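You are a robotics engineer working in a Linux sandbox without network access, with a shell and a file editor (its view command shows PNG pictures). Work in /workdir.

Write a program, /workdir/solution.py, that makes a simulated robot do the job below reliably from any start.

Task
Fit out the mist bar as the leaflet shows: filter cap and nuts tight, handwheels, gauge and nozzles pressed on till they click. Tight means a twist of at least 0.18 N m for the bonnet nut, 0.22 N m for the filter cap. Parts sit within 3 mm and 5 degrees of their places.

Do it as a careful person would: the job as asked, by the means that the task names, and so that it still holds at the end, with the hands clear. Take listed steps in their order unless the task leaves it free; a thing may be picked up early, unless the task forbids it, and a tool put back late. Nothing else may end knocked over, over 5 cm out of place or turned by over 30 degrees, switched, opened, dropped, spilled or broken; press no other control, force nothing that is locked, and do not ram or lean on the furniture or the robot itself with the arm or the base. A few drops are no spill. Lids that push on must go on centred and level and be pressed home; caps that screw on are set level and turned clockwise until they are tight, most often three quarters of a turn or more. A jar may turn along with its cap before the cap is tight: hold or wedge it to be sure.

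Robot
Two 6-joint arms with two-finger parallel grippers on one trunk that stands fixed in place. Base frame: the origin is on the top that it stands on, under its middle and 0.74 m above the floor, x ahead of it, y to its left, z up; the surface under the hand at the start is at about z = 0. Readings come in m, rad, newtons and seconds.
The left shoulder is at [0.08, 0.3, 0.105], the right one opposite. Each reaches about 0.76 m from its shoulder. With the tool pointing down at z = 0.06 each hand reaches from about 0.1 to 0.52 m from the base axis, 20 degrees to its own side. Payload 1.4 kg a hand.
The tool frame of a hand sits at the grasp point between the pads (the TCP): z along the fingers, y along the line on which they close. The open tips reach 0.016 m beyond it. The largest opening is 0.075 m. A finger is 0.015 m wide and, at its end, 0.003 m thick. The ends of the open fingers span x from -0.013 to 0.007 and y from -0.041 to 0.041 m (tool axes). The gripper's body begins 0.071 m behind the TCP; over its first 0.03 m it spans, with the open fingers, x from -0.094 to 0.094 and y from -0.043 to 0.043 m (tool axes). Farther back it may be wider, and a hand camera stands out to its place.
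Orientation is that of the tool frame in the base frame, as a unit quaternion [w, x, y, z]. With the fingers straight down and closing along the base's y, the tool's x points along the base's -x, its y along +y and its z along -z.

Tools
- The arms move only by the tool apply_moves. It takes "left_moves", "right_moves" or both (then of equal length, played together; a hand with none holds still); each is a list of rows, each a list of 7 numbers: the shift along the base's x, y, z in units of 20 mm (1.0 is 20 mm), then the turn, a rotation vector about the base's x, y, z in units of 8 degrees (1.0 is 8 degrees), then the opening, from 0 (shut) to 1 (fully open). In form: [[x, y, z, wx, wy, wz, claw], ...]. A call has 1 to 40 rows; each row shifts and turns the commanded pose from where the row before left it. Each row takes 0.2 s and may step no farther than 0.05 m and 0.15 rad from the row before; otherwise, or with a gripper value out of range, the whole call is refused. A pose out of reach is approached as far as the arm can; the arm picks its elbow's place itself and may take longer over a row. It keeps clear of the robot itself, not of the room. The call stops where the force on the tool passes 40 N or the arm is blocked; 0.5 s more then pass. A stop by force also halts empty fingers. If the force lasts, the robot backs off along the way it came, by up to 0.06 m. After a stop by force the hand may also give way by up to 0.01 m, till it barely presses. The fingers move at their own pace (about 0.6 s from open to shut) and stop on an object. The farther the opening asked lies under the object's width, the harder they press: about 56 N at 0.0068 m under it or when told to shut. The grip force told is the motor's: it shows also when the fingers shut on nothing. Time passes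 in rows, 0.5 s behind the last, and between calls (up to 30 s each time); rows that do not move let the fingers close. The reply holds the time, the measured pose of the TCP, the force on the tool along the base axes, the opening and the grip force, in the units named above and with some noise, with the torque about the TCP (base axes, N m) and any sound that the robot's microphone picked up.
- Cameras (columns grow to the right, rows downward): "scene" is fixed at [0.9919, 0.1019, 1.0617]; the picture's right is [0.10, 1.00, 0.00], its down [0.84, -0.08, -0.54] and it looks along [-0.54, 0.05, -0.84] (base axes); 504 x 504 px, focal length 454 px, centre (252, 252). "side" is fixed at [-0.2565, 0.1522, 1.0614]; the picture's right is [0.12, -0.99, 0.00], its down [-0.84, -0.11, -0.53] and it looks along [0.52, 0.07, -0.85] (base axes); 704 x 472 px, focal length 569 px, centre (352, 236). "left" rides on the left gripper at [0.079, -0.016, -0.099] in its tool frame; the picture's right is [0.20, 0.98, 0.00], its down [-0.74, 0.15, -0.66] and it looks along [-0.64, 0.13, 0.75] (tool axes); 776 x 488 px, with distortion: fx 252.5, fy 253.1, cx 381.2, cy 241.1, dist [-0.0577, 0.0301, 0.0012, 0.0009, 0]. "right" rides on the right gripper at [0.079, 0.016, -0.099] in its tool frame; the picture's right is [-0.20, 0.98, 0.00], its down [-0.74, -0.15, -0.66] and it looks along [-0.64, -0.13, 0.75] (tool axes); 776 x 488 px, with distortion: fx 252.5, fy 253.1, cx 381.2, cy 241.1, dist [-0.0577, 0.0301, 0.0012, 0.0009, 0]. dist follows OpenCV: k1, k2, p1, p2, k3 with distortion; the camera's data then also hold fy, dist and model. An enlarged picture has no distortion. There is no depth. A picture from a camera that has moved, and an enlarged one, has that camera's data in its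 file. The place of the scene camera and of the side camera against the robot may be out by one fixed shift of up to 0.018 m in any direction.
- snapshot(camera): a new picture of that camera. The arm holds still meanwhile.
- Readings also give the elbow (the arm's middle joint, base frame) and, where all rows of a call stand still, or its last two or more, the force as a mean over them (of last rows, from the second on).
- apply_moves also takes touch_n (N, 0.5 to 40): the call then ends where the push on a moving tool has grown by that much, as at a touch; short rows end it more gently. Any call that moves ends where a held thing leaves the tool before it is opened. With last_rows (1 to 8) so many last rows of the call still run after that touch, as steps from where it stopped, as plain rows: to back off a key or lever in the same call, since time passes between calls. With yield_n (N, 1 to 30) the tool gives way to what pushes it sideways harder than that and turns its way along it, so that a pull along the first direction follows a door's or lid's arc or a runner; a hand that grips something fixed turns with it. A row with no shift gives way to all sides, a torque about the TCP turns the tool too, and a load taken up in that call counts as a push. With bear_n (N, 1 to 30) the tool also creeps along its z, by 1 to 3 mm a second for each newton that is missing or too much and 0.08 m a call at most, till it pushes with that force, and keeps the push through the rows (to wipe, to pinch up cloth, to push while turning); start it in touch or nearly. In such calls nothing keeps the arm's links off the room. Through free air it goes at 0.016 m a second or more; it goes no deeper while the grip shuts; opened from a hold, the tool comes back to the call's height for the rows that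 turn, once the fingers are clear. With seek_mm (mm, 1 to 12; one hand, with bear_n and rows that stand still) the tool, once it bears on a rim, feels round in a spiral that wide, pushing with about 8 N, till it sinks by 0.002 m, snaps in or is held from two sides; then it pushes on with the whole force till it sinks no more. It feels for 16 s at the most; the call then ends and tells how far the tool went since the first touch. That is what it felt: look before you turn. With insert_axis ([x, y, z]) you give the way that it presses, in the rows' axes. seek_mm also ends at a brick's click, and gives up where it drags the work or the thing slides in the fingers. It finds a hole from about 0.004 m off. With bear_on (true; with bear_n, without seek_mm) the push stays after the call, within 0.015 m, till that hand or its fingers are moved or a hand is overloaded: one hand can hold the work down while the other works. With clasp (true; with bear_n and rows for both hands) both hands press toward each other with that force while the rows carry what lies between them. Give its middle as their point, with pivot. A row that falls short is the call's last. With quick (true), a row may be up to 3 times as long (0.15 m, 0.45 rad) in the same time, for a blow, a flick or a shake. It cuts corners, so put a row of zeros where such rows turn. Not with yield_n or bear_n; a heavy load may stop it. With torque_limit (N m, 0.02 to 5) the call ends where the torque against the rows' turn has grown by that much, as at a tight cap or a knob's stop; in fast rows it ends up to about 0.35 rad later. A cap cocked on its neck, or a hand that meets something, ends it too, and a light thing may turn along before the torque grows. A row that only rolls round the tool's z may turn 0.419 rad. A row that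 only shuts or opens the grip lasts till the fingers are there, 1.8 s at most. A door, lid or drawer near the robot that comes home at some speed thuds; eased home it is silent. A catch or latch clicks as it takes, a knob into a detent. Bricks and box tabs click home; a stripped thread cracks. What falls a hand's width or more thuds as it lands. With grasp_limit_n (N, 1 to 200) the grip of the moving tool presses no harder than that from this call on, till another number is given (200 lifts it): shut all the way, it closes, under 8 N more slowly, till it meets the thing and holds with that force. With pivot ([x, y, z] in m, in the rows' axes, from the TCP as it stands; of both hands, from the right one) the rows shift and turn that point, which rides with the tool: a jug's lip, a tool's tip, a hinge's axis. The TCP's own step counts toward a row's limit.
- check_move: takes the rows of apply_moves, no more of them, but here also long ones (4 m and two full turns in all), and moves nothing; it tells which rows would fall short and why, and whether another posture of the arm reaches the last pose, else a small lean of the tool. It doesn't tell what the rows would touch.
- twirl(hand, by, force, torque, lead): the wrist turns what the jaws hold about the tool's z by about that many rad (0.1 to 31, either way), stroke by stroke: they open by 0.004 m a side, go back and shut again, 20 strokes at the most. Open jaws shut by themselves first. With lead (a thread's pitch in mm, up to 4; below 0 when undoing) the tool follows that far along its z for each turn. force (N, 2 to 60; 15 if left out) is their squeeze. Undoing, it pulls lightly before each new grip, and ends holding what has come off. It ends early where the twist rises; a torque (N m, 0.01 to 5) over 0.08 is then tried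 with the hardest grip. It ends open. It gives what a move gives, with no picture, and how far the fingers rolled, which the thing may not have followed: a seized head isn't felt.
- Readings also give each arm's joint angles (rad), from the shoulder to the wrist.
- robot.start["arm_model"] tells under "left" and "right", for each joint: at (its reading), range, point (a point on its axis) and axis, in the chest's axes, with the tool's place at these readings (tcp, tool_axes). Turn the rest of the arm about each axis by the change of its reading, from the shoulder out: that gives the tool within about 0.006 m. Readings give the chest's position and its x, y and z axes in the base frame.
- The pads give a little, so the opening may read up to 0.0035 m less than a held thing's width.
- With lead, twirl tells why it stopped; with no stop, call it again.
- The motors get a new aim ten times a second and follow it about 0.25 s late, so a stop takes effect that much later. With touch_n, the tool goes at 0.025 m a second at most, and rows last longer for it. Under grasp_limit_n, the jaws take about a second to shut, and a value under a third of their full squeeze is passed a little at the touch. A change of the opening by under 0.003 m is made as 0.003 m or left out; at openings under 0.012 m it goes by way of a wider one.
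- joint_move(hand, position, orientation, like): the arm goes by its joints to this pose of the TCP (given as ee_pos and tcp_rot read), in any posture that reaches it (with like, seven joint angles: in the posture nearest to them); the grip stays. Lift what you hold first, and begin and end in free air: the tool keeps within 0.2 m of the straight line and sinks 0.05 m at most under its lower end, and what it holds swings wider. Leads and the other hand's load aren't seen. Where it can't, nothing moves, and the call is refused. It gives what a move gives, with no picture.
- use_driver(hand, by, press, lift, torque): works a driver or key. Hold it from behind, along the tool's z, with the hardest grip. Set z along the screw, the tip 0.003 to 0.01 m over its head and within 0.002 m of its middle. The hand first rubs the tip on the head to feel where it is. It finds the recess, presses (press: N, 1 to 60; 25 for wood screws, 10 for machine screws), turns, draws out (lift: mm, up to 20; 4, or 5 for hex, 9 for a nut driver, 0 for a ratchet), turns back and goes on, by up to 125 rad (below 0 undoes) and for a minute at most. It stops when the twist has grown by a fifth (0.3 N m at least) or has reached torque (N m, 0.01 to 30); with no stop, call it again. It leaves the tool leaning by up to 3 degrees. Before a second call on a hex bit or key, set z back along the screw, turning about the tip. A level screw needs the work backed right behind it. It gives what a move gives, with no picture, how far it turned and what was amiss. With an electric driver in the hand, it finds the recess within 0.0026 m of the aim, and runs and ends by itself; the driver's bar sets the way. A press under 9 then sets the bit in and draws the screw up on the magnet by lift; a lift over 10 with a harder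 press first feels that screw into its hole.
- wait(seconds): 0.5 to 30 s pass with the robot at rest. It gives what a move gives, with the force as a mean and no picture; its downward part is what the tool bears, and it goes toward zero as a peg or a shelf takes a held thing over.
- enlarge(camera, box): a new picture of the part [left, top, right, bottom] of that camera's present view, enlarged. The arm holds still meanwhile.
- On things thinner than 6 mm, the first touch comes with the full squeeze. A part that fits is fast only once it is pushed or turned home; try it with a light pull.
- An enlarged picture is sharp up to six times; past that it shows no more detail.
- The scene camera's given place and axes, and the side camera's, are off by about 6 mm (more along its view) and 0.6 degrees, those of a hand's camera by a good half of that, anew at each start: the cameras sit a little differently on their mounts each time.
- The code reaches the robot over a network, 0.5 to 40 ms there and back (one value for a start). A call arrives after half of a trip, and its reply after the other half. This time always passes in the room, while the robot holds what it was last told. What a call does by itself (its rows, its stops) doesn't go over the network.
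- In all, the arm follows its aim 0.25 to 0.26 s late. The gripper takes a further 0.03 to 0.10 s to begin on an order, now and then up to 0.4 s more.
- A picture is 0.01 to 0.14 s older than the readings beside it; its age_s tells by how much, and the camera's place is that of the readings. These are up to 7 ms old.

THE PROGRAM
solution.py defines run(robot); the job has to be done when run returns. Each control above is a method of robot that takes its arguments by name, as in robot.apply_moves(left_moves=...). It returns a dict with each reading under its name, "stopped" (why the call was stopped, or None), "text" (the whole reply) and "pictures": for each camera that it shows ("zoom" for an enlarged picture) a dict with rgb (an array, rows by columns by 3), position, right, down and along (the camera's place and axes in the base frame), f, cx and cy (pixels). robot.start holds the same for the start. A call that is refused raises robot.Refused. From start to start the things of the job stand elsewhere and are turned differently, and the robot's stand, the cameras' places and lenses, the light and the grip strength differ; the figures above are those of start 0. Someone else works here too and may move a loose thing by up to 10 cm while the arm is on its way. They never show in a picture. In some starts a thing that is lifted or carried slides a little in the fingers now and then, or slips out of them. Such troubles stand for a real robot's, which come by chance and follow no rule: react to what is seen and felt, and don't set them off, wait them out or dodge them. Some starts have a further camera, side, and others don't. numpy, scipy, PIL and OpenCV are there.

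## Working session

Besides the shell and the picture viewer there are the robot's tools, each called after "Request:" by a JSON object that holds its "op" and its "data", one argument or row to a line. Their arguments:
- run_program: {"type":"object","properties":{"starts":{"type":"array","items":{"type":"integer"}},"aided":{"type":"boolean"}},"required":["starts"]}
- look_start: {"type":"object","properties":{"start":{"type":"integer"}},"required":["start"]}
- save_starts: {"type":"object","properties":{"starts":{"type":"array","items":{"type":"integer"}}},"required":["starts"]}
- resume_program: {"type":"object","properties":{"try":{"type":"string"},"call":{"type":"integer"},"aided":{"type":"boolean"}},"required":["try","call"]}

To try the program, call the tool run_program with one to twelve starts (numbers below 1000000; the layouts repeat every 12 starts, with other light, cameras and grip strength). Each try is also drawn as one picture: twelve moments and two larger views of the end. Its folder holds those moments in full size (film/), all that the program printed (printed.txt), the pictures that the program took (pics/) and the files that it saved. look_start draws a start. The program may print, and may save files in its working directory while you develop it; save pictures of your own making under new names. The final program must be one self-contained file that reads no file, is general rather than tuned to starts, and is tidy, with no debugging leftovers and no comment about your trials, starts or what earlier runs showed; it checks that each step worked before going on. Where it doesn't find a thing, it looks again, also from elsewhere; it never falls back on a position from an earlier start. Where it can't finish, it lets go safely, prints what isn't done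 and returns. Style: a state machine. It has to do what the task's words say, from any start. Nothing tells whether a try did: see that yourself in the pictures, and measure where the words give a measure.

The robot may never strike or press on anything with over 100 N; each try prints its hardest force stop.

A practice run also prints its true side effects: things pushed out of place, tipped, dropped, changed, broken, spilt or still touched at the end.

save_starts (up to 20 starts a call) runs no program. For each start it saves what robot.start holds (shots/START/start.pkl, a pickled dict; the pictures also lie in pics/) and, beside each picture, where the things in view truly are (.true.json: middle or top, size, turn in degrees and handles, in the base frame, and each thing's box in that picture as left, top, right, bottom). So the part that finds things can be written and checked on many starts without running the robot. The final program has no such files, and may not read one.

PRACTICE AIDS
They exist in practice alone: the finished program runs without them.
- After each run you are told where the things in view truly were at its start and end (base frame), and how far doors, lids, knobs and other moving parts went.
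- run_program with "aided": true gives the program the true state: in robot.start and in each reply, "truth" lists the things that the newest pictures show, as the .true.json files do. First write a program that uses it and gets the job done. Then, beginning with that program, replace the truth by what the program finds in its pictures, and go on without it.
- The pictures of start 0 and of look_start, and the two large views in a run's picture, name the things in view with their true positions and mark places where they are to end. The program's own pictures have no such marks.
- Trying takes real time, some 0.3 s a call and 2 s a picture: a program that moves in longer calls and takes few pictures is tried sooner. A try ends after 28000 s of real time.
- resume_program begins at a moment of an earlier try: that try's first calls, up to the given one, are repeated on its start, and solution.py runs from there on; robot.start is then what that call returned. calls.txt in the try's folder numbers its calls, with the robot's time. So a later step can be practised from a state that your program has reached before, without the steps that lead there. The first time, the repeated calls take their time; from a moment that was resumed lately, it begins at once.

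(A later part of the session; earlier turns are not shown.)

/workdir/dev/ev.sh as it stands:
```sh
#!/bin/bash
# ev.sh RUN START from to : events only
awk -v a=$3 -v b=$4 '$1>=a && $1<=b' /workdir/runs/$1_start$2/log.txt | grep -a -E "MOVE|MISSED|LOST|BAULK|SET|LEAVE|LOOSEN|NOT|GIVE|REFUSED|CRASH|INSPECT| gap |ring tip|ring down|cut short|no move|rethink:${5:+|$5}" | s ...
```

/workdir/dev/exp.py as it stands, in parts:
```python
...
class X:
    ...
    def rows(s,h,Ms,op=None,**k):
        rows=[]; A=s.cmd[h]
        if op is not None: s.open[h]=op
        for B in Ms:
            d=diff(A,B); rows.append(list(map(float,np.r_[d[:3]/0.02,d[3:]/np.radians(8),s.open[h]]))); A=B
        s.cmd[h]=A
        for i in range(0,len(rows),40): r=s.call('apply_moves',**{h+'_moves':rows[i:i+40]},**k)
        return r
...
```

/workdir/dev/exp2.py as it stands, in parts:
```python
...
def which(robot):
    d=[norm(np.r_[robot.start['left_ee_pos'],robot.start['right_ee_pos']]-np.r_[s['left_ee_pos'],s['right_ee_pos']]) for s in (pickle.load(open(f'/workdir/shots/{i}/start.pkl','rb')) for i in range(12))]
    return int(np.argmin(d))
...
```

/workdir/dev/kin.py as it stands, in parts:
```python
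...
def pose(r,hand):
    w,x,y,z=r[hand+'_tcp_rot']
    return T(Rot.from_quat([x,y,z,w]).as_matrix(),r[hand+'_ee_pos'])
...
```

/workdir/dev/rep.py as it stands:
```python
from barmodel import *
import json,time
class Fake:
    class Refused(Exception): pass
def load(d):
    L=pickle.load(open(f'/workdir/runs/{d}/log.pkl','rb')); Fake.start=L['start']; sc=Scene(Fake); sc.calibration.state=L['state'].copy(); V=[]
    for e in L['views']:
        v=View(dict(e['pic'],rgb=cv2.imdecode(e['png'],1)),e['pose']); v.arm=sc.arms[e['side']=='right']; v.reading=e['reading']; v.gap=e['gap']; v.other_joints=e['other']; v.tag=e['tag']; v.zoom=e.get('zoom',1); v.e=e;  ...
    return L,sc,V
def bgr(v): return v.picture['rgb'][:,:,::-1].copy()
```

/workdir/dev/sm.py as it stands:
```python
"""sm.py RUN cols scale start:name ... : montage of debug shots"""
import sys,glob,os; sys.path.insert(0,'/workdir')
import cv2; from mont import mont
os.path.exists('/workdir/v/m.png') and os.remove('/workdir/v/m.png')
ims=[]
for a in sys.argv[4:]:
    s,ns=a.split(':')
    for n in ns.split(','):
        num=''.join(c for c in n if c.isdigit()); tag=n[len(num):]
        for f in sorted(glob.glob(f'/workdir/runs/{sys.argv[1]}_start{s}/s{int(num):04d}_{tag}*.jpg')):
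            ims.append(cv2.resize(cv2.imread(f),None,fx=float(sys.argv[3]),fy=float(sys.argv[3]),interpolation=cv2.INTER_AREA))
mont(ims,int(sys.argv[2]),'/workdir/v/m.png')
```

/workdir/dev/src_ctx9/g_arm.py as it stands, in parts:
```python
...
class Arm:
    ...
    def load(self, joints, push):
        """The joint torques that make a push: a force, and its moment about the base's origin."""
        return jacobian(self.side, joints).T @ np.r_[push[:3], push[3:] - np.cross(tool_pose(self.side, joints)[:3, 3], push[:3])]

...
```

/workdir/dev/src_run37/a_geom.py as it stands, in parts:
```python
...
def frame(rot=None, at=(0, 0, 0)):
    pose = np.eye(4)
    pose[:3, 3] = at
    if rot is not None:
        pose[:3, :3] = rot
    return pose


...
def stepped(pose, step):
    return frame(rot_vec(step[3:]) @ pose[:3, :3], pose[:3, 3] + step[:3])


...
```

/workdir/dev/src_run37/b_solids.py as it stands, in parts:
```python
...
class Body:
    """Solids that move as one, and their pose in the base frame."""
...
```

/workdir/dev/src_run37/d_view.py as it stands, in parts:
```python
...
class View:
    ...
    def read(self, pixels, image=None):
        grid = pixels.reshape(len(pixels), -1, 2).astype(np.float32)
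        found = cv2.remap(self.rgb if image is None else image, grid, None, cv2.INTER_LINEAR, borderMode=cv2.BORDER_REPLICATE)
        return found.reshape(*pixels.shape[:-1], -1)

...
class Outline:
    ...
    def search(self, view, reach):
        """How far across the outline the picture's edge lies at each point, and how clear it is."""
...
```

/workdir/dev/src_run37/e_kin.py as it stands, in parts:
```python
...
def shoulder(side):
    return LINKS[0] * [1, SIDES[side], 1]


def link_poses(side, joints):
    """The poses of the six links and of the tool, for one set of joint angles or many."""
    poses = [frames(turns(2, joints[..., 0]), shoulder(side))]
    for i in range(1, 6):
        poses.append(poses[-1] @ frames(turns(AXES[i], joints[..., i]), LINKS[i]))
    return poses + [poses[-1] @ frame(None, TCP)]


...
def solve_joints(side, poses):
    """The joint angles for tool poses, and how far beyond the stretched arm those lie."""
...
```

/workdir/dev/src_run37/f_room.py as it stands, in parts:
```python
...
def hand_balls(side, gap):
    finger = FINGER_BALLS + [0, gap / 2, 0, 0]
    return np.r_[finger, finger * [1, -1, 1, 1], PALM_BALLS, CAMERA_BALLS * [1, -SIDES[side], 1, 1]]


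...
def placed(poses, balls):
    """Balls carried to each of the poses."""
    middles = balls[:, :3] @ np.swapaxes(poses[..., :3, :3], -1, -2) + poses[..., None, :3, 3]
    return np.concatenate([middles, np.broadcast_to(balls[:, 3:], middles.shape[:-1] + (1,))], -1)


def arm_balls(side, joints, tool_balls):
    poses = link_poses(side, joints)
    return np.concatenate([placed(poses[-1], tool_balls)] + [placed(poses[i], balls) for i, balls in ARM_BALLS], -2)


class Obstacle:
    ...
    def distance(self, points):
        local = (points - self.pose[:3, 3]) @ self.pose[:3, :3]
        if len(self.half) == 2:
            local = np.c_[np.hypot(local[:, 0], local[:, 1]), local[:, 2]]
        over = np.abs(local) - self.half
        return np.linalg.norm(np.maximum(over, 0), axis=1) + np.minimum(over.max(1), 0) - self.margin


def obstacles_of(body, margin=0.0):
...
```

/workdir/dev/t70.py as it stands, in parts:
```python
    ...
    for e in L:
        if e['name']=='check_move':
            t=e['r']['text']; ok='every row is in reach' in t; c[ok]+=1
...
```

View /workdir/v/m.png

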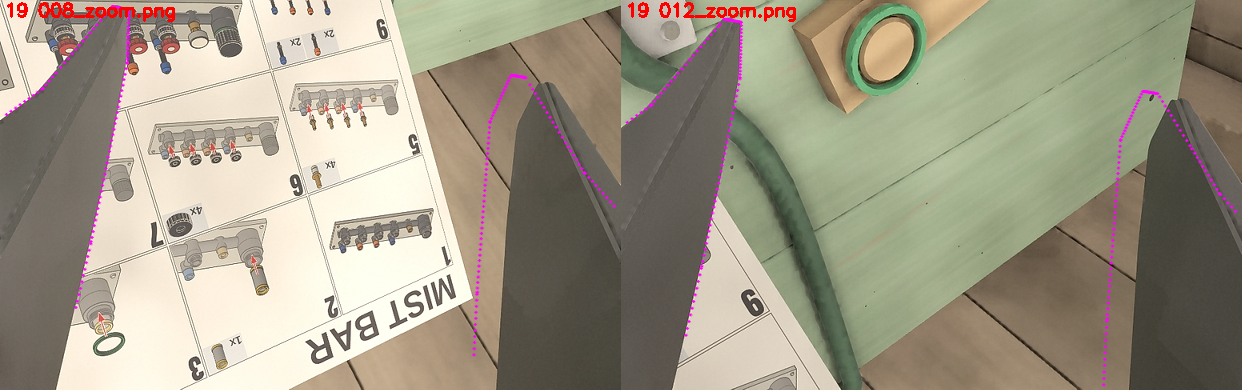

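```bash
cd /workdir && echo 17; dev/ev.sh 037 17 255 340 | grep -v INSPECT; dev/ev.sh 037 17 790 1100 | grep -v "INSPECT\|NOT" | cut -c1-90| head -36; echo 22; dev/ev.sh 037 22 160 412 | grep -v INSPECT | cut -c1-90 | awk '!/no move/ || !s[$5 $6]++' | head -30
```

```text
17
282 no move for cartridge [([ 827.3619, -266.5542,   27])]
319 no move for cartridge [([ 826.5404, -267.7282,   28])]
327 no move for cartridge [([ 826.8167, -268.2627,   28])]
339 GIVE UP ['cartridge', 'bonnet nut', 'handwheel']
339 MOVE bonnet nut [406 -314 8. ] right tilt 22 cost 2 seat [210. 0. 57.]
793 MOVE orange nozzle [749 -290.  8] right tilt -37 skew -12 cost 14 table [508 -506 0. ]
801 MOVE orange nozzle [649. -527.  9] right tilt 90 cost 18 table [492 -435 7]
811 MISSED
814 MOVE orange nozzle [650. -525 9] right tilt -75 cost 18 table [452 -535 7]
827 MISSED
830 MOVE orange nozzle [650 -528 6] right tilt -75 skew 24 cost 25 table [354 -471 7]
840 MISSED
843 MOVE orange nozzle [649 -526 7] right tilt -45 skew -60 cost 16 table [454 -594 0. ]
848 gap 23 width 20 [0. 0. 0. 0. -0. 0.]
866 MOVE orange nozzle [465 -622 9] right tilt -45 cost 10 seat [140. 66. 35]
871 gap 18 width 20 [0. -0. 0. -0. -0 -0. ]
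905 no move for orange nozzle [([ 750.0112, -291.4076,    8])]
914 no move for orange nozzle [([ 750.1601, -290.1613,    7])]
947 no move for orange nozzle [([ 750.8559, -294.7571,    6  ])]
957 GIVE UP ['orange nozzle']
957 MOVE blue nozzle [570 -191 9] right tilt -60 cost 22 table [422 -471 7]
967 MOVE blue nozzle [571 -190 8] right tilt -60 cost 14 table [455 -453.  0. ]
975 MOVE blue nozzle [570 -189 8] right tilt -60 cost 15 table [401 -505 0. ]
982 MOVE blue nozzle [571 -191 9] right tilt -60 cost 16 table [455 -453 0. ]
989 MOVE blue nozzle [571 -191 8] right tilt -60 cost 17 table [455 -453.  0. ]
996 MOVE blue nozzle [571 -191 8] right tilt -52 skew 36 cost 19 table [490 -453 0. ]
1005 MISSED
1008 MOVE blue nozzle [573. -191 7] right tilt -67 cost 31 table [382 -573 7]
1015 MOVE blue nozzle [571 -191 9] right tilt -45 skew -12 cost 20 table [437 -505 0. ]
1022 MOVE blue nozzle [570 -192 9] right tilt -52 skew 36 cost 21 table [473. -470 0. ]
1026 MOVE blue nozzle [572 -192 7] right tilt -60 skew 36 cost 31 table [327 -592 7]
1036 MISSED
1039 no move for blue nozzle [([ 572.7625, -192.2977,    6])]
1097 GIVE UP ['blue nozzle']
22
164 NOT THERE
170 MOVE filter cap [8 153. 20] right tilt 37 cost 4 seat [-135. 0. 72.]
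175 MOVE filter cap [-14 167 20] right tilt 45 cost 5 seat [-135. 0. 72.]
179 MOVE filter cap [-2 154 19] right tilt 37 cost 8 seat [-135. 0. 72.]
183 MOVE filter cap [-20 157 19] right tilt 45 cost 6 seat [-135. 0. 72.]
187 MOVE filter cap [-42 160 19] right tilt 52 cost 8 seat [-135. 0. 72.]
191 MOVE filter cap [-58 154 19] right tilt 37 cost 9 seat [-135. 0. 72.]
191 GIVE UP ['filter cap']
191 MOVE cartridge [525 -429 29] right tilt 22 cost 0 seat [210. 0. 40]
201 gap 10 width 11 [0 -0 -0. -0. -0 -0]
231 MOVE cartridge [651 -185 28] right tilt 37 cost 2 seat [140. 0. 40]
236 gap 0 width 11 [-0. 0 0 0 -0 0]
236 MISSED
239 NOT THERE
245 MOVE cartridge [693 -410 28] right tilt 45 cost 3 seat [140. 0. 40]
250 gap 21 width 11 [0 -0 1 -0 -3 -0. ]
250 MISSED
253 MOVE cartridge [699 -409 25] right tilt 45 cost 5 seat [140. 0. 40]
258 gap 21 width 11 [-0. -0 -0 0. 0. -0]
258 MISSED
261 MOVE cartridge [698 -410 25] right tilt 52 cost 6 seat [140. 0. 40]
266 gap 10 width 11 [1 -0 4 -2 -7 0. ]
268 rethink: cost 6 13.4
305 MOVE cartridge [714 -186 11] right tilt 135 skew 12 cost 21 table [308 -513 7]
308 no move for cartridge [([ 790 , -176.1489,   10]), ([ 714.6932, -185.0969,    9])]
361 GIVE UP ['cartridge', 'bonnet nut', 'handwheel']
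412 GIVE UP ['cartridge', 'bonnet nut', 'handwheel']
412 MOVE bonnet nut [283 -290 8] right tilt 22 cost 2 seat [210. 0. 57.]
```

```bash
cd /workdir && awk '$1>=231 && $1<=266' runs/037_start22/log.txt | grep -v "> \|bar " | cut -c1-112 | sed 's/ t[0-9]* / /' | head -28; echo; for a in "20 1105 1120" "15 985 1024" "21 895 940" "21 1210 1259" ; do echo "= $a"; dev/ev.sh 037 $a "seen |down " | grep -v INSPECT | awk '!/no move/ || !s[$5 $6]++' | cut -c1-95 | head -14; done
```

```text
231 seat 0.92 47 [-0.8 0.8 0.5]
231 fitted 0 0.73 45.8 [0.2 0. -1.4 9. 5.2 -0. ]
231 INSPECT cartridge felt True seen True [0.1 0.1 -1.4] [0.6 -0.2] TRUE [-0.  1.] z[41. 99.] yaw 14.0 tilt
231 FITTED cartridge
231 MOVE cartridge [651.1 -185.6 28.9] right tilt 37.5 h [0. 0. 44.] skew 0 cost 2.45 seat [140. 0. 40.5]
234 again cartridge 0 0.913 0.783 [-1.5 -0.5 -1.8]
234 seen [-1.4 -0.4 -1.8] blur 1.24 arm off [2.4 -1.5 -0. 4.2 -4.3 -1.5]
235 down [-0.5 -0.1 -8.4 -2.8 12. 0.1]
236 gap 0 width 11.8 force 40.4 [-0. 0.2 0.2 0.9 -0.1 0.6]
236 MISSED
239 again cartridge 0 0 -0.867 [0. 0. 0.]
239 again cartridge 0.012 0 -0.425 [22.4 3.7 0. ]
239 again cartridge None 0 -0.411 [28.5 -1.9 2.3]
239 NOT THERE
245 MOVE cartridge [693.5 -410.2 28.1] right tilt 45 h [0. 0. 44.] skew 0 cost 3.87 seat [140. 0. 40.5]
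248 again cartridge 0 0.774 0.569 [5.5 1.7 -0.6]
248 seen [5.7 1.8 -0.5] blur 1.55 arm off [-10.6 -1.8 -15.8 5.7 33.6 2.8]
249 down [-1.5 -0.7 -9.2 -0.4 12.1 -2.9]
250 gap 21.4 width 11.8 force 53 [0.5 -0.1 1.3 -0.4 -3.1 -0. ]
250 MISSED
253 again cartridge 0 0.798 0.653 [0.1 -1.2 -1.7]
253 MOVE cartridge [699.2 -409.7 25.9] right tilt 45 h [0. 0. 44.] skew 0 cost 5.37 seat [140. 0. 40.5]
256 again cartridge 0 0.855 0.63 [0.4 -1. 1.2]
256 seen [0.2 -1.1 1.1] blur 1.4 arm off [1. 1.3 -3.9 -2.2 9.3 -2.1]
257 down [-1.3 0.2 -7. 2.7 11. 0.3]
258 gap 21.1 width 11.8 force 53.4 [-0. -0.2 -0.2 0. 0. -0.3]
258 MISSED
261 again cartridge 0 0.858 0.618 [-0.7 -0. -1.6]

= 20 1105 1120
1105 MOVE orange nozzle [576. -726 8] right tilt 135 skew 36 cost 25 table [161 -571 7]
1110 seen [2. 2 -0] blur 1 arm off [1. -5. 0 -9 -8 -5]
1111 down [-0 0 2 -2 -5. 1]
1114 down [1 -1 9 -12 -17 1]
1114 MISSED
1117 no move for orange nozzle [([ 577.9155, -723.5059,    7])]
= 15 985 1024
1000 MOVE orange nozzle [111 -587 8] right tilt 52 cost 8 seat [140. 66. 35]
1001 MOVE orange nozzle [111 -587 8] right tilt -45 cost 10 seat [140. 66. 35]
1002 MOVE orange nozzle [111 -587 8] right tilt -67 cost 7 table [138 -591 0. ]
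1003 MOVE orange nozzle [111 -587 8] right tilt 67 cost 8 table [138 -591 0. ]
1004 MOVE orange nozzle [111 -587 8] right tilt -45 cost 12 table [139 -566 0. ]
1005 MOVE orange nozzle [111 -587 8] right tilt -112 cost 12 table [175 -601 7]
1006 MOVE orange nozzle [454 -409 9] right tilt 90 cost 12 table [251 -171 7]
1007 MOVE orange nozzle [111 -587 8] right tilt 90 cost 15 table [228 -531 7]
1008 MOVE orange nozzle [454 -409 9] right tilt 120 cost 15 table [251. -684 7]
1009 MOVE orange nozzle [111 -587 8] right tilt -90 cost 16 table [250 -603 7]
1010 MOVE orange nozzle [111 -587 8] right tilt 67 cost 16 table [137 -666 0. ]
1011 MOVE orange nozzle [111 -587 8] right tilt -37 cost 17 table [163 -617.  0. ]
1012 MOVE orange nozzle [454 -409 9] right tilt 75 cost 17 table [331 -45 7]
1012 GIVE UP ['orange nozzle']
= 21 895 940
898 MOVE blue nozzle [432. -221 10] left tilt -67 cost 13 table [252 148 0. ]
901 seen [-4. -1 0] blur 1 arm off [5 -1 -0 -9 -7 12]
902 down [-1 1 5 2 -2 -0]
908 down [-1 0 5. 1 -1 -2]
908 MISSED
911 MOVE blue nozzle [427 -222 10] left tilt -67 cost 14 table [217 147 0. ]
914 seen [-3 -2 -0] blur 1 arm off [4 -0 8 -21 -8 10]
915 down [-0 2 7 1 -1 4]
919 down [0 1 7 1. -1 5]
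919 MISSED
922 MOVE blue nozzle [421 -223 10] left tilt -67 cost 18 table [319 326 0. ]
925 seen [0 -0 1. ] blur 1 arm off [-0 0 -2 6. 1 -5]
926 down [-0 0 5 -2. 0 4]
932 down [0 0 4 0 0 5]
= 21 1210 1259
1212 seen [-2 2 0] blur 1 arm off [2 -2 -0 -0 -5 6]
1212 MOVE blue nozzle [405 -22 9] left tilt 120 skew 48 cost 26 table [188 84 7]
1216 seen [1 -1. 0] blur 1 arm off [0 0 -2 -5 4 -10]
1217 down [-1 0 4 -5 1 -1]
1223 down [-1 -0 5 -5 1 -1]
1223 MISSED
1226 MOVE blue nozzle [411 -21 7] left tilt -82 cost 20 table [361 271 7]
1229 seen [-6 -2 0] blur 1 arm off [4 4. 2. 4 -4. -6]
1229 MOVE blue nozzle [405. -24 8] left tilt -90 cost 26 table [327 322 7]
1232 seen [0 1. -0. ] blur 1 arm off [-0 -0. -2. 1 0 -1. ]
1233 down [-1 3. 6 15 0 -2]
1238 down [-1 2 6 15 -0 -2]
1238 MISSED
1241 MOVE blue nozzle [405 -23 8. ] left tilt -90 cost 29 table [127. 114 7]
```

```bash
cd /workdir && ls runs/037_start22/s0{23,24,25,26}*jpg runs/037_start20/s11[01]*jpg runs/037_start21/s{090,091,092,121,122,123}*pick.jpg runs/037_start17/s08[0-3]*jpg | xargs -n1 basename | tr '\n' ' ' | sed 's/.jpg//g'
```

```text
s0804_pick s0818_pick s0833_pick s1110_pick s0901_pick s0914_pick s0925_pick s1212_pick s1216_pick s1229_pick s1232_pick s0231_fitted s0231_seat s0234_pick s0248_pick s0256_pick s0264_pick s0268_held 
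```

```bash
cd /workdir && sed -n '/^GAUGE/,/^BAR_SKIN/p' src/c_models.py | cut -c1-200 | head -50; python dev/sm.py 037 4 0.48 21:901,925,1216,1232 20:1110 17:804,833 22:234
```

```text
GAUGE = PartKind("gauge", [
    (0, 0, "brass"), (3.8, 0), (4.8, 1), (4.8, 15.5), (7.9, 15.5), (7.9, 29.5, "chrome"), (20.8, 29.5), (20.8, 45.4, "grey"),
    (18.4, 46.8, "white"), (0, 46.8)], 1, "white", 9, [(20.8, 29.5, 45.4)], [(0, 0), (180, 46.8), (61, 4), (90, 20.8)])
BLUE, ORANGE = nozzle("blue"), nozzle("orange")

FILTER_AT, GAUGE_AT = (-135, 0), (-67, 0)
VALVES_AT = [(70 * i, 0) for i in range(4)]
NOZZLES_AT = [((70 * i, 66), kind) for i, kind in enumerate((BLUE, ORANGE, ORANGE, BLUE))]


class Seat:
    """Where a part goes: its place on the bar, the heights of its foot at which it clears what stands there, enters
    and is home, and whether it is laid in, pressed or screwed."""

    def __init__(self, kind, at, over, entry, home, fixing):
        self.kind, self.pose, self.fixing = kind, at_mm(*at, home), fixing
        self.over, self.entry, self.home = over * MM, entry * MM, home * MM


STEPS = [[Seat(SCREEN, FILTER_AT, 85.7, 85.7, 40.2, "lay")], [Seat(RING, FILTER_AT, 102.5, 85.7, 66.2, "lay")],
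         [Seat(CAP, FILTER_AT, 102.5, 85.7, 72, "screw")], [Seat(CARTRIDGE, at, 65.7, 65.7, 40.5, "lay") for at in VALVES_AT],
         [Seat(NUT, at, 98.7, 86.7, 57, "screw") for at in VALVES_AT], [Seat(WHEEL, at, 98.7, 98.7, 88.8, "press") for at in VALVES_AT],
         [Seat(GAUGE, GAUGE_AT, 55.7, 55.7, 40.5, "press")], [Seat(kind, at, 49.7, 49.7, 35.3, "press") for at, kind in NOZZLES_AT]]


def post(at, body, shoulder_z, neck, top, bore, depth, paint="grey"):
    inner = "bore" if paint == "grey" else paint + " bore"
    return Lathe([(0, 11.3, "grey"), (body, 11.3), (body, shoulder_z - 0.6), (body - 0.6, shoulder_z), (neck, shoulder_z + 0.01, paint),
                  (neck, top - 0.6), (neck - 0.6, top), (bore + 1.3, top), (bore, top - 1.3, inner), (bore, top - depth),
                  (0, top - depth)], at_mm(*at))


BAR = [block((-179.5, 249.5), (-40, 94), (0, 11.3), "plate"), rod(11.3, (-135, 0, 23.8), (235, 0, 23.8), "grey"),
       post(FILTER_AT, 27.7, 66.2, 21.5, 85.7, 16.3, 45.5), post(GAUGE_AT, 12.7, 40.7, 11, 55.7, 5.3, 15.5, "brass"),
       *(post(at, 16.7, 52.2, 12.4, 65.7, 8.4, 25) for at in VALVES_AT),
       *(post(at, 11.7, 33.7, 11, 49.7, 5.3, 14.5, kind.name.split()[0]) for at, kind in NOZZLES_AT),
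       *(rod(7.3, (x, 10, 22), (x, 66, 22), "grey") for x, _ in VALVES_AT)]
HOSE = [rod(9, a, b, "hose") for a, b in itertools.pairwise(
    [(-135, 20, 23.5), (-137, 65, 22), (-152, 100, 16), (-196, 155, 9), (-215, 220, 9), (-222, 340, 9)])]
WALL = [block((-900, 1000), (480, 560), (0, 900), "unknown"), block((-900, -765), (-900, 560), (0, 900), "unknown")]
BAR_SKIN = Skin(BAR, 14 * MM)
```

View /workdir/v/m.png

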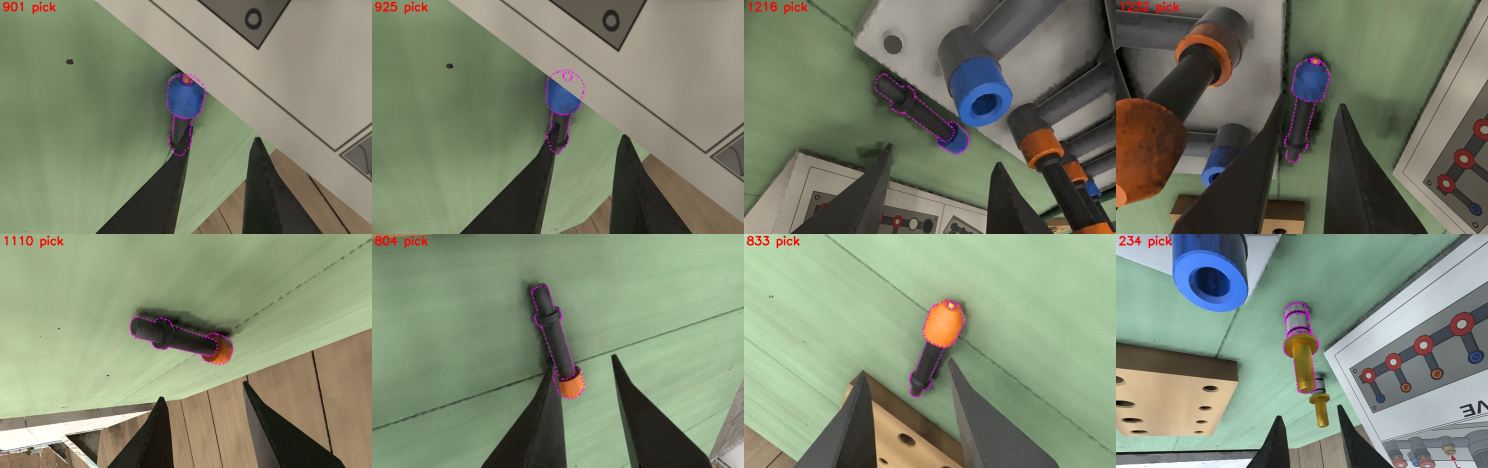

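```bash
cd /workdir && awk '$1>=804 && $1<=848' runs/037_start17/log.txt | grep "down\|dip\|seen" | cut -c1-100 | sed 's/ t[0-9]* / /'; awk '$1>=1110 && $1<=1114' runs/037_start20/log.txt | grep "dip"; cat > dev/t75.py <<'EOF'
import re,sys,numpy as np
for s in range(12,24):
    L=open(f'/workdir/runs/{sys.argv[1]}_start{s}/log.txt').read().splitlines(); out=[]; st=0
    for l in L:
        if ' MOVE ' in l:
            side='l' if ' left ' in l else 'r'; p=np.array(l.split('[')[1].split(']')[0].split(),float); r=np.hypot(p[0]-80,p[1]-(300 if side=='l' else -300)); st=1
        elif st and ' down [' in l and 'ring' not in l:
            st=0; v=np.array(l.split('[')[1].split(']')[0].split(),float); out.append((r,v[2],side,np.hypot(*v[:2])))
    out.sort(); print(s,' '.join(f'{int(r/10)}{a}:{z:.0f}' for r,z,a,h in out if r>420 or abs(z)>2.5), '| xy max %.1f'%max(o[3] for o in out))
EOF
python dev/t75.py 037
```

```text
804 seen [0.8 -0.3 -1.2] blur 1.04 arm off [-1.5 -0.4 -2.4 0.9 5. -6.5]
805 down [-0.7 -0. 5.5 -1.4 -3.8 4.4]
810    dip 5.48 left 4.24 gave 2.11 calls 5 lead 1.27
811 down [-0.8 -0.3 4.3 0. -0.7 4.1]
818 seen [-1.4 -2.6 -0.5] blur 1.12 arm off [5.5 1.6 3.5 -7.8 -15.2 2.4]
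819 down [2.2 -1.6 10.3 -9.3 -15.8 -4.4]
826    dip 10.3 left 4.07 gave 0.106 calls 7 lead 1.42
827 down [1.8 -0.9 4.1 -8.2 -6.1 -4.1]
833 seen [0.1 2.5 1.5] blur 1.07 arm off [1. -2.4 -3.6 3. -0.8 -4.9]
834 down [-0.5 0.6 5.8 0.4 -3.3 4. ]
839    dip 5.76 left 4.86 gave -0.38 calls 5 lead 1.41
840 down [-0.6 0.3 5.2 -1. -2.5 3.4]
846 seen [-1.1 1. 1.6] blur 1.48 arm off [1.7 -1.7 0.7 2.9 -9.4 16.5]
847 down [-0.6 0. -2.5 4.1 2.9 -1.1]
1113 t2206    dip 2.63 left 9.66 gave 9.56 calls 2 lead 0.799
12 43l:-2 44r:-3 45l:-0 45l:0 46l:-2 50l:-2 52l:-2 61l:-1 69l:-4 | xy max 1.7
13 43l:-1 45r:-2 47r:-2 50r:-3 54l:-0 59l:-10 59l:-6 66r:0 | xy max 1.8
14 43l:-1 44l:1 49l:-2 51r:0 55l:-0 56l:-0 57l:-2 57l:-3 60l:-0 | xy max 2.3
15 43r:-1 46r:-1 56r:-2 61r:-4 68r:0 | xy max 2.6
16 43r:3 43r:0 47r:6 49r:-2 52r:3 58r:-0 62r:1 | xy max 2.1
17 47r:-0 50r:7 50r:-1 50r:4 51r:-4 54r:-1 61r:6 61r:-2 61r:10 61r:6 70r:-2 | xy max 2.7
18 46r:-3 48r:-0 50r:0 53r:-1 60r:-4 60r:-1 | xy max 1.4
19 42l:-2 43l:-3 44l:2 49l:-3 49l:-0 52l:-1 53l:2 55l:0 55l:-0 56l:-0 59l:-6 | xy max 2.1
20 43r:-2 44r:-1 57r:-4 60r:2 62r:-5 62r:-5 63r:-1 65r:3 66r:10 | xy max 3.8
21 44r:0 45l:4 45l:6 45l:7 48l:-1 49l:-2 50l:-2 51l:-1 54l:1 62l:5 62l:8 62l:6 66l:-3 | xy max 3.6
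22 46r:-1 49r:-0 49r:3 52r:-2 52r:1 58r:-8 62r:-9 62r:-9 62r:-7 | xy max 2.2
23 26r:6 27r:6 27r:7 28r:5 44l:-6 45r:-1 45l:5 45r:-4 45r:2 57r:-3 59r:-4 73r:-4 | xy max 5.4
```

```bash
cd /workdir && for a in "22 120 170" "23 915 975" "23 1205 1290" "14 1075 1100" ; do echo "= $a"; dev/ev.sh 037 $a "down " | grep -v INSPECT | awk '!/no move/ || !s[$5 $6]++' | cut -c1-88 | head -16; done; ls runs/037_start22/s01[2-9]*pick.jpg runs/037_start17/s09[6-9]*pick.jpg runs/037_start23/s09[1-6]*pick.jpg| xargs -n1 basename | tr '\n' ' ' | sed 's/.jpg//g'
```

```text
= 22 120 170
120 ring tip [-0. -0. -1]
122 gap 4 width 4 [-0 0 0 1 0 0]
136 ring down [-0 -0 18 -56 -21] tip -0.0263
144 MOVE filter cap [10 152 19] right tilt 37 cost 4 seat [-135. 0. 72.]
148 MOVE filter cap [-10 166 19] right tilt 45 cost 6 seat [-135. 0. 72.]
152 MOVE filter cap [-33 161 19] right tilt 52 cost 7 seat [-135. 0. 72.]
157 MOVE filter cap [-55 161 19] right tilt 52 cost 8 seat [-135. 0. 72.]
158 MOVE filter cap [-55 161 19] right tilt -30 cost 4 table [154 -115 0. ]
159 MOVE filter cap [-55 161 19] right tilt -30 cost 7 table [154 -115 0. ]
164 NOT THERE
170 MOVE filter cap [8 153. 20] right tilt 37 cost 4 seat [-135. 0. 72.]
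= 23 915 975
918 MOVE handwheel [140 200 7] right tilt 22 cost 3 seat [70. 0. 88]
920 MOVE handwheel [-62 -60 8] right tilt 0 cost 4 seat [70. 0. 88]
922 MOVE handwheel [-62 -60 8] right tilt 37 cost 4 seat [70. 0. 88]
928 down [2 -1 6 -4 -9 7]
931 down [2 -1 6 -4 -10 8]
931 MISSED
934 MOVE handwheel [140 200 7] right tilt -7 cost 5 seat [70. 0. 88]
938 cut short: None ['right hand out of reach, approached as far as the arm can: row 14 
938 MOVE handwheel [140 200 7] right tilt 22 cost 5 seat [70. 0. 88]
940 MOVE handwheel [140 200 7] right tilt 37 cost 5 seat [70. 0. 88]
942 MOVE handwheel [140 200 7] right tilt 37 cost 6 seat [70. 0. 88]
944 MOVE handwheel [-64 -53 8] right tilt 37 cost 6 seat [70. 0. 88]
951 down [-0 -0 5 1 0 -1]
954 down [-0 -0 5 1 0 -0]
954 MISSED
957 MOVE handwheel [-61 -62 8] right tilt 37 cost 7 seat [70. 0. 88]
= 23 1205 1290
1206 MOVE orange nozzle [287 -468 8] right tilt 52 cost 8 seat [70. 66. 35]
1210 down [5 -1 6 -8 -36 0. ]
1214 down [6 -1 5 -8 -35. 0]
1214 MISSED
1217 MOVE orange nozzle [287 -467 10] right tilt -67 cost 4 table [372 -595 0. ]
1222 down [-0 0 -0 2 0 -0]
1223 gap 18 width 20 [0 -0 -0 -0 -0 -0]
1235 MOVE orange nozzle [371 -593. 40] right tilt 7 cost 0 seat [70. 66. 35]
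1239 down [0 0 0 2 -0 -4]
1240 gap 18 width 20 [0. -0. -0. -0. -0. -0]
1271 MOVE blue nozzle [534 -340 7] right tilt 105 cost 13 table [363 -644 7]
1275 down [-1 0 -3 1 8 -0]
1276 gap 18 width 20 [0. -0. 0. -0. -0 0. ]
1278 rethink: cost inf 8
1278 SET ASIDE
1278 LEAVE
= 14 1075 1100
1080 MOVE blue nozzle [393 -242 39] right tilt 52 cost 4 table [319 323 0. ]
1084 down [-0 -1. 0 -4 0 -7]
1085 gap 18 width 20 [0 -0 0 -0 -1 -2. ]
1087 BAULK
1087 rethink: cost 4 8
1087 BAULK
1087 rethink: cost 7 12.1
1087 BAULK
1087 rethink: cost 11 15.4
1087 BAULK
1087 rethink: cost 14 19.3
1087 BAULK
1087 rethink: cost 18 22.7
1087 SET ASIDE
1100 MOVE blue nozzle [323 -277. 39] right tilt -60 cost 6 table [358 -171 0. ]
s0962_pick s0970_pick s0978_pick s0985_pick s0992_pick s0999_pick s0148_pick s0152_pick s0157_pick s0164_pick s0175_pick s0179_pick s0183_pick s0187_pick s0191_pick s0199_pick s0918_pick s0926_pick s0949_pick s0961_pick 
```

```bash
cd /workdir && python dev/sm.py 037 4 0.46 22:148,157 23:918,926,949 17:962,978,999
```

```text
(no output)
```

View /workdir/v/m.png

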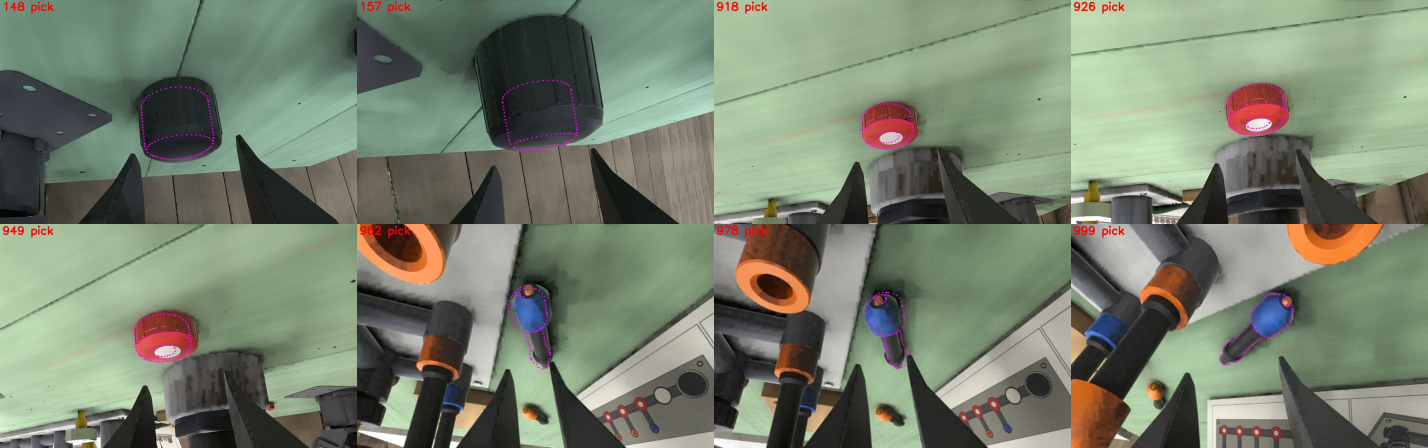

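```bash
cd /workdir && sed -n '/^class Backdrop/,$p' src/d_view.py | sed -n '1,100p'; grep -n "STAND\b\|ARM_FOOT\b" src/c_models.py | cut -c1-260; grep -n -A5 "^def nozzle" src/c_models.py | cut -c1-250; cat dev/ed.py
```

```text
class Backdrop:
    """The hues of a view beside what the bodies known so far should show there."""

    GRAIN = 3

    def __init__(self, view, bodies):
        self.view, self.hues = view, hues_of(view.rgb)
        columns, rows = (np.arange(-(-size // self.GRAIN)) * self.GRAIN + 1.0 for size in (view.width, view.height))
        self.pixels = np.stack(np.meshgrid(columns, rows), -1)
        self.far, self.paint, _ = (a.reshape(self.pixels.shape[:2]) for a in view.cast(self.pixels.reshape(-1, 2), bodies))

    def add(self, body, kind):
        (middle,), (depth,) = self.view.project(carry(body.pose, kind.middle))
        size = 2.5 * kind.reach * self.view.f / max(depth - kind.reach, 1e-3)
        near = np.nonzero((np.abs(self.pixels - middle) < size).all(-1))
        if len(near[0]):
            far, paint, owner = self.view.cast(self.pixels[near], [body])
            first = (owner == 0) & (far < self.far[near] + 5 * MM)
            near = tuple(index[first] for index in near)
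            self.far[near], self.paint[near] = far[first], paint[first]

    def rate(self, skin, poses):
        """For each pose of a skin: how much better it would explain the picture (as an area), how well its hues agree
        (up to 1), and which share of it is in sight."""
        eye = self.view.pose[:3, 3]
        local = np.einsum("nji,nj->ni", poses[:, :3, :3], eye - poses[:, :3, 3])
        far = np.linalg.norm(local[:, None] - skin.points, axis=-1)
        area = np.maximum(local @ skin.faces.T - (skin.points * skin.faces).sum(1), 0) / far
        points = skin.points @ np.swapaxes(poses[:, :3, :3], 1, 2) + poses[:, None, :3, 3]
        pixels, depth = self.view.project(points.reshape(-1, 3))
        shown = (self.view.shows(pixels, 0) & (depth > 0.02)).reshape(area.shape)
        u, v = np.moveaxis(np.where(shown[..., None], pixels.reshape(*area.shape, 2) + 0.5, 0).astype(int), -1, 0)
        cell, hues = (v // self.GRAIN, u // self.GRAIN), self.hues[v, u]
        seen = area * (shown & (far < self.far[cell] + 8 * MM))
        agree = (seen * LIKENESS[skin.paint, hues]).sum(1)
        gain = (agree - (seen * LIKENESS[self.paint[cell], hues]).sum(1)) / 2
        return gain, agree / (seen.sum(1) + 1e-12), seen.sum(1) / (area.sum(1) + 1e-12)

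    def area(self, skin, pose):
        toward = unit((self.view.pose[:3, 3] - carry(pose, skin.points[0])) @ pose[:3, :3])
        return np.maximum(skin.faces @ toward, 0).sum()

    def slide(self, skin, pose, reach, turn=0.0, about=(0, 0, 0)):
        """Slides and turns a pose on its level to where it explains the picture best."""
        moves = np.array(list(itertools.product((0, -1, 1, -2, 2), (0, -1, 1, -2, 2), (0, -1, 1) if turn else (0,)))) / [2, 2, 1]
        for share in (1, 0.5, 0.25, 0.12):
            rots, pivot = turns(2, moves[:, 2] * turn * share), carry(pose, about)
            poses = frames(rots, pivot - rots @ pivot + moves * [1, 1, 0] * reach * share) @ pose
            pose = poses[np.argmax(self.rate(skin, poses)[0])]
        return pose

    def likely(self, skin, pose, doubt):
        """A few poses, within the doubt about one, that explain the picture well."""
        chance, area, firmness = np.random.default_rng(0), self.area(skin, pose), np.linalg.inv(doubt)

        def best(steps, count):
            gain = self.rate(skin, np.array([stepped(pose, step) for step in steps]))[0]
            return steps[np.argsort(0.01 * area * (steps @ firmness * steps).sum(1) - gain)[:count]]

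        steps = best(chance.multivariate_normal(np.zeros(6), doubt, 300), 3)
        return [stepped(pose, best(chance.multivariate_normal(step, doubt / 12, 80), 1)[0]) for step in steps]

    def spots(self, hue, least):
        """The pixel, the half width and the place of each unexplained spot of a hue that is at least that wide."""
        strange = (LIKENESS[self.paint, hue] < 0).astype(np.uint8)
        strange = cv2.erode(strange, np.ones((2, 2), np.uint8)).repeat(self.GRAIN, 0).repeat(self.GRAIN, 1)
        mask = ((self.hues == hue) & strange[:self.view.height, :self.view.width]).astype(np.uint8)
        inside = cv2.distanceTransform(cv2.morphologyEx(mask, cv2.MORPH_CLOSE, np.ones((3, 3), np.uint8)), cv2.DIST_L2, 3)
        count, labels, boxes, _ = cv2.connectedComponentsWithStats((inside > 1).astype(np.uint8))
        for label in range(1, count):
            left, top, width, height = boxes[label, :4]
            box = np.s_[top:top + height, left:left + width]
            v, u = np.add(np.unravel_index(np.argmax(inside[box] * (labels[box] == label)), (height, width)), (top, left))
            far = self.far[v // self.GRAIN, u // self.GRAIN]
            place = self.view.pose[:3, 3] + self.view.rays([u, v])[0] * far
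            size = inside[v, u] * self.view.project(place)[1][0] / self.view.f
            if size > least and far < 0.75:
                yield np.array([u, v], float), size, place


class Outline:
    """The edges that a body should show in a view: where they are and how the colour changes across them."""

    def __init__(self, view, body, others, spacing=5.0):
        points, tangents = contours_of(body, view.pose[:3, 3])
        pixels, depth = view.project(points)
        along = view.project(points + tangents * 0.1)[0] - pixels
        length = np.maximum(np.linalg.norm(along, axis=1), 1e-9)
        stride = np.clip(np.round(spacing / (10 * length)), 1, 6).astype(int)
        index = np.flatnonzero(view.shows(pixels) & (depth > 0.02) & (np.arange(len(points)) % stride == 0))
        across = along[index, ::-1] * [1, -1] / length[index, None]
        run, paint, owner = view.cast(np.r_[pixels[index] - 0.7 * across, pixels[index] + 0.7 * across], [body] + others)
        run, paint, owner = run.reshape(2, -1), paint.reshape(2, -1), owner.reshape(2, -1)
        far = np.linalg.norm(points[index] - view.pose[:3, 3], axis=1)
        slack = 1.5 * MM + 3 * far / view.f
        seen = (owner == 0).any(0) & ((run > far - slack - 4 * MM * (owner == 0)) | (owner < 0)).all(0)
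        change = PALETTE[paint[1]] - PALETTE[paint[0]]
        keep = seen & (np.linalg.norm(change, axis=1) > 35) & (paint != PAINT["unknown"]).all(0)
        self.index, self.across, self.change, self.paint = index[keep], across[keep], change[keep], paint[:, keep]
        self.points, self.pixels = points[self.index], pixels[self.index]
101:STAND = [rod(54, (0, 0, 0), (0, 0, 60), "unknown"), rod(40, (0, 0, 60), (0, 0, 110), "unknown"), rod(22, (0, 0, 110), (0, 0, 1000), "unknown")]
102:ARM_FOOT = [block((-37, 37), (-101, 101), (0, 20), "unknown"), rod(40, (0, 0, 20), (0, 0, 105), "unknown")]
29:def nozzle(colour):
30-    outline = [(0, 0, "black"), (3.9, 0), (4.9, 1), (4.9, 14.6), (7.9, 14.6), (7.9, 18.5), (5.8, 21.2), (5.8, 59.6, colour), (10, 59.6),
31-               (10, 72.8), (5, 79), (2.1, 79, "brass"), (2.1, 80.4), (0, 80.4)]
32-    return PartKind(colour + " nozzle", outline, 2, colour, 8, [(5.8, 22, 59), (10, 59.6, 72.8)], [(87.4, 7.3), (0, 0)])
33-
34-
import glob
def sub(key,old,new,count=1):
    path=glob.glob(f'/workdir/src/{key}*.py')[0] if len(key)<3 else key
    s=open(path).read(); assert old in s,(path,old[:70]); open(path,'w').write(s.replace(old,new,count))
def redo(key,start,end,new):
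    """replaces from the text start up to (not including) the text end"""
    path=glob.glob(f'/workdir/src/{key}*.py')[0]; s=open(path).read(); i=s.index(start); j=s.index(end,i+len(start)) if end else len(s); open(path,'w').write(s[:i]+new+s[j:])
```

```bash
cd /workdir/dev && cat > t76.py <<'EOF'
from t23 import *
import re
data=[]
for s in range(12,24):
    L=pickle.load(open(f'/workdir/runs/037_start{s}/log.pkl','rb'))['log']; last={}
    for e in L:
        r=e['r']
        if e['name']=='check_move':
            side=[k for k in e['args']][0].split('_')[0]; rows=np.array(e['args'][side+'_moves'])
            P=frame(Rotation.from_quat(np.roll(last[side+'_tcp_rot'],-1)).as_matrix(),last[side+'_ee_pos']); poses=[]
            for row in rows: P=stepped(P,row[:6]*np.repeat([.02,8*DEG],3)); poses.append(P)
            m=re.search(r'fall short: row ([\d, ]+)',r['text']); bad=[int(x) for x in m.group(1).replace(',',' ').split()] if m else []
            why=re.search(r'\(row \d+: ([^;]*)',r['text']).group(1) if m else ''
            o='left' if side=='right' else 'right'; Po=frame(Rotation.from_quat(np.roll(last[o+'_tcp_rot'],-1)).as_matrix(),last[o+'_ee_pos'])
            data.append(dict(s=s,n=e['n'],side=side,poses=np.array(poses),bad=bad,why=why,gap=rows[0,6]*OPEN,other=Po,text=r['text']))
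        if 'left_ee_pos' in r: last=r
pickle.dump(data,open('chk.pkl','wb'))
for d in data:
    if d['bad']:
        P=d['poses'][d['bad'][0]-1]; q=solve_joints(d['side'],P)[0]; side=d['side']; hb=hand_balls(side,d['gap']); links=link_poses(side,q); H=placed(links[-1],hb); A=arm_balls(side,q,hb[:1])[1:]
        o='left' if side=='right' else 'right'
        def near(B,body):
            D=np.array([ob.distance(B[:,:3])-B[:,3] for ob in obstacles_of(body)]); i,j=np.unravel_index(D.argmin(),D.shape); return int(D.min()*1e3),int(i),j
        st=near(H,Body(STAND,np.eye(4))); ft=near(H,Body(ARM_FOOT,frame(None,shoulder(side)*[1,1,0]))); fo=near(H,Body(ARM_FOOT,frame(None,shoulder(o)*[1,1,0]))); sa=near(A,Body(STAND,np.eye(4)))
        print(d['s'],d['n'],side[0],d['why'][-12:],d['bad'][0],len(d['poses']),'tcp',np.round(P[:3,3]*1e3).astype(int),'stand',st[:2],np.round(hb[st[2],:3]*1e3).astype(int),'own',ft[:2],np.round(hb[ft[2],:3]*1e3).astype(int),'oth',fo[0],'arm',sa[0],'q',np.round(q[1:4],1))
EOF
python t76.py | tr -s ' ' | cut -c1-150
```

```text
13 315 l robot's body 5 9 tcp [ 59 177 68] stand (46, 1) [-88 40 -61] own (32, 0) [ 7 -19 14] oth 301 arm 81 q [-0.4 2.4 1.2]
13 320 l robot's body 9 9 tcp [ 58 177 55] stand (46, 1) [-88 -40 -61] own (21, 0) [ 7 19 14] oth 288 arm 84 q [-0.4 2.4 1.1]
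13 325 l robot's body 5 9 tcp [ 53 178 69] stand (95, 1) [ 6 -45 -60] own (33, 0) [-7 19 14] oth 342 arm 135 q [-0.5 2.4 1.3]
13 331 l robot's body 6 10 tcp [ 58 173 68] stand (91, 1) [-13 44 -60] own (33, 0) [ -7 -19 14] oth 337 arm 115 q [-0.6 2.5 1.3]
13 346 l robot's body 5 9 tcp [ 56 178 71] stand (84, 1) [-69 -41 -61] own (35, 0) [ 7 19 14] oth 302 arm 105 q [-0.4 2.4 1.2]
13 386 l robot's body 4 9 tcp [ 58 177 71] stand (95, 1) [-88 40 -61] own (30, 1) [ 6 -45 -60] oth 346 arm 148 q [-0.6 2.5 1.3]
13 391 l robot's body 5 9 tcp [ 54 176 72] stand (97, 1) [-19 -43 -60] own (31, 1) [ 6 45 -60] oth 346 arm 122 q [-0.6 2.5 1.3]
13 396 l robot's body 7 10 tcp [ 56 175 72] stand (51, 1) [-88 26 -60] own (37, 0) [ 7 -19 14] oth 292 arm 72 q [-0.4 2.3 1.2]
13 401 l robot's body 7 9 tcp [ 57 177 59] stand (87, 1) [-88 -40 -61] own (25, 0) [ 7 19 14] oth 336 arm 153 q [-0.9 2.6 1.1]
13 407 l robot's body 5 9 tcp [ 57 178 70] stand (90, 1) [ 86 -17 -108] own (33, 0) [ 7 19 14] oth 339 arm 127 q [-0.6 2.4 1.3]
13 422 l robot's body 5 10 tcp [ 58 176 71] stand (65, 1) [-88 40 -61] own (35, 0) [ 0 -19 14] oth 321 arm 94 q [-0.5 2.4 1.2]
13 427 l robot's body 4 9 tcp [ 56 175 71] stand (91, 1) [ 6 45 -60] own (35, 1) [-48 -33 -55] oth 339 arm 120 q [-0.6 2.4 1.4]
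13 433 l robot's body 4 9 tcp [ 53 178 68] stand (107, 0) [ 7 -19 14] own (32, 0) [-7 19 14] oth 343 arm 204 q [0. 2.5 1.3]
13 439 l robot's body 5 9 tcp [ 51 170 70] stand (76, 0) [-37 33 -53] own (34, 0) [ -7 -19 14] oth 332 arm 126 q [0. 2.4 1.3]
13 448 r robot's body 4 8 tcp [ 53 172 64] stand (89, 0) [ 6 45 -60] own (310, 0) [ 86 17 -108] oth 29 arm 62 q [0.7 1.3 1. ]
13 453 r robot's body 5 9 tcp [ 56 174 68] stand (30, 0) [ 86 17 -108] own (226, 0) [ 86 17 -108] oth 35 arm 24 q [0.3 2. 0. ]
14 682 l robot's body 7 9 tcp [132 222 28] stand (147, 0) [ 6 -52 -60] own (17, 0) [ 7 -27 5] oth 358 arm 199 q [-0.5 2.6 1. ]
19 332 l he other arm 24 25 tcp [ 213 -197 104] stand (152, 1) [ 86 -17 -108] own (296, 0) [ 86 -17 -108] oth 114 arm 93 q [0.7 1. 0.9]
19 335 l he other arm 25 25 tcp [ 191 -208 95] stand (191, 1) [ 6 -45 -60] own (345, 0) [ 86 -17 -108] oth 95 arm 91 q [0.9 0.6 1.3]
19 373 l he shoulder) 17 30 tcp [132 397 294] stand (248, 2) [ 86 -17 -108] own (164, 1) [ 86 -17 -108] oth 532 arm 171 q [-0.9 1.8 1.4]
19 376 l he other arm 30 30 tcp [ 188 -209 96] stand (106, 1) [ 86 -17 -108] own (303, 0) [ 86 -17 -108] oth 85 arm 71 q [0.7 1.1 0.9]
19 509 l robot's body 9 9 tcp [151 333 73] stand (268, 0) [ 6 -45 -60] own (34, 1) [ 1 -30 -44] oth 482 arm 227 q [-0.4 2.4 1.3]
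19 511 l he shoulder) 18 24 tcp [145 382 274] stand (245, 2) [ 86 -17 -108] own (152, 1) [ 86 -17 -108] oth 524 arm 205 q [-0.9 1.8 1.4]
19 1204 l robot's body 4 10 tcp [144 100 48] stand (82, 0) [ 6 -44 -60] own (30, 0) [ 86 -17 -108] oth 279 arm 130 q [-0.8 2.7 0.4]
21 56 r he other arm 16 16 tcp [ 54 -133 170] stand (66, 2) [-88 60 -61] own (111, 1) [ 5 -41 -10] oth 336 arm 137 q [-0.6 2.1 1.3]
22 193 r robot's body 3 40 tcp [ 39 159 70] stand (83, 1) [ 6 45 -60] own (298, 0) [ 86 17 -108] oth 37 arm 48 q [0.8 1.1 1.3]
22 195 r robot's body 2 32 tcp [ 45 167 67] stand (90, 0) [ 0 33 -54] own (314, 0) [ 86 17 -108] oth 32 arm 54 q [0.8 1.1 1.3]
23 920 r he other arm 37 39 tcp [148 178 105] stand (129, 1) [ 6 52 -60] own (295, 0) [ 86 17 -108] oth 77 arm 59 q [0.6 1.1 1.1]
23 922 r robot's body 5 40 tcp [-93 -63 136] stand (38, 2) [-88 34 -60] own (178, 1) [ 6 -52 -60] oth 286 arm 99 q [-0.3 2.1 1. ]
23 940 r he other arm 2 16 tcp [142 191 80] stand (138, 1) [ 6 -52 -60] own (341, 0) [-63 -49 -61] oth 58 arm 82 q [0.8 0.8 1.4]
23 942 r he other arm 36 37 tcp [144 203 66] stand (152, 0) [-25 40 -52] own (344, 0) [ 6 52 -60] oth 43 arm 86 q [0.9 0.9 1.2]
23 944 r he other arm 13 24 tcp [131 198 113] stand (130, 2) [ 86 17 -108] own (346, 0) [ 6 -52 -60] oth 53 arm 75 q [0.7 1.1 1.1]
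23 963 r robot's body 12 32 tcp [-73 -66 86] stand (18, 2) [-88 -48 -61] own (125, 1) [ 86 17 -108] oth 265 arm 88 q [-0.2 2.2 0.7]
23 967 l robot's body 24 24 tcp [132 208 53] stand (113, 0) [ 86 -17 -108] own (3, 1) [ 6 52 -60] oth 352 arm 135 q [-0.7 2.6 1.3]
23 969 l robot's body 16 16 tcp [139 202 60] stand (151, 1) [-88 -48 -61] own (17, 1) [ 6 -52 -60] oth 379 arm 231 q [-0.8 2.6 1.2]
23 971 l robot's body 16 16 tcp [132 201 56] stand (67, 1) [ 86 -17 -108] own (27, 1) [ -7 52 -60] oth 314 arm 137 q [-0.5 2.5 1.3]
23 973 l robot's body 23 24 tcp [148 205 67] stand (170, 1) [-88 -34 -60] own (29, 1) [ 6 -52 -60] oth 370 arm 230 q [-0.5 2.5 1.3]
```

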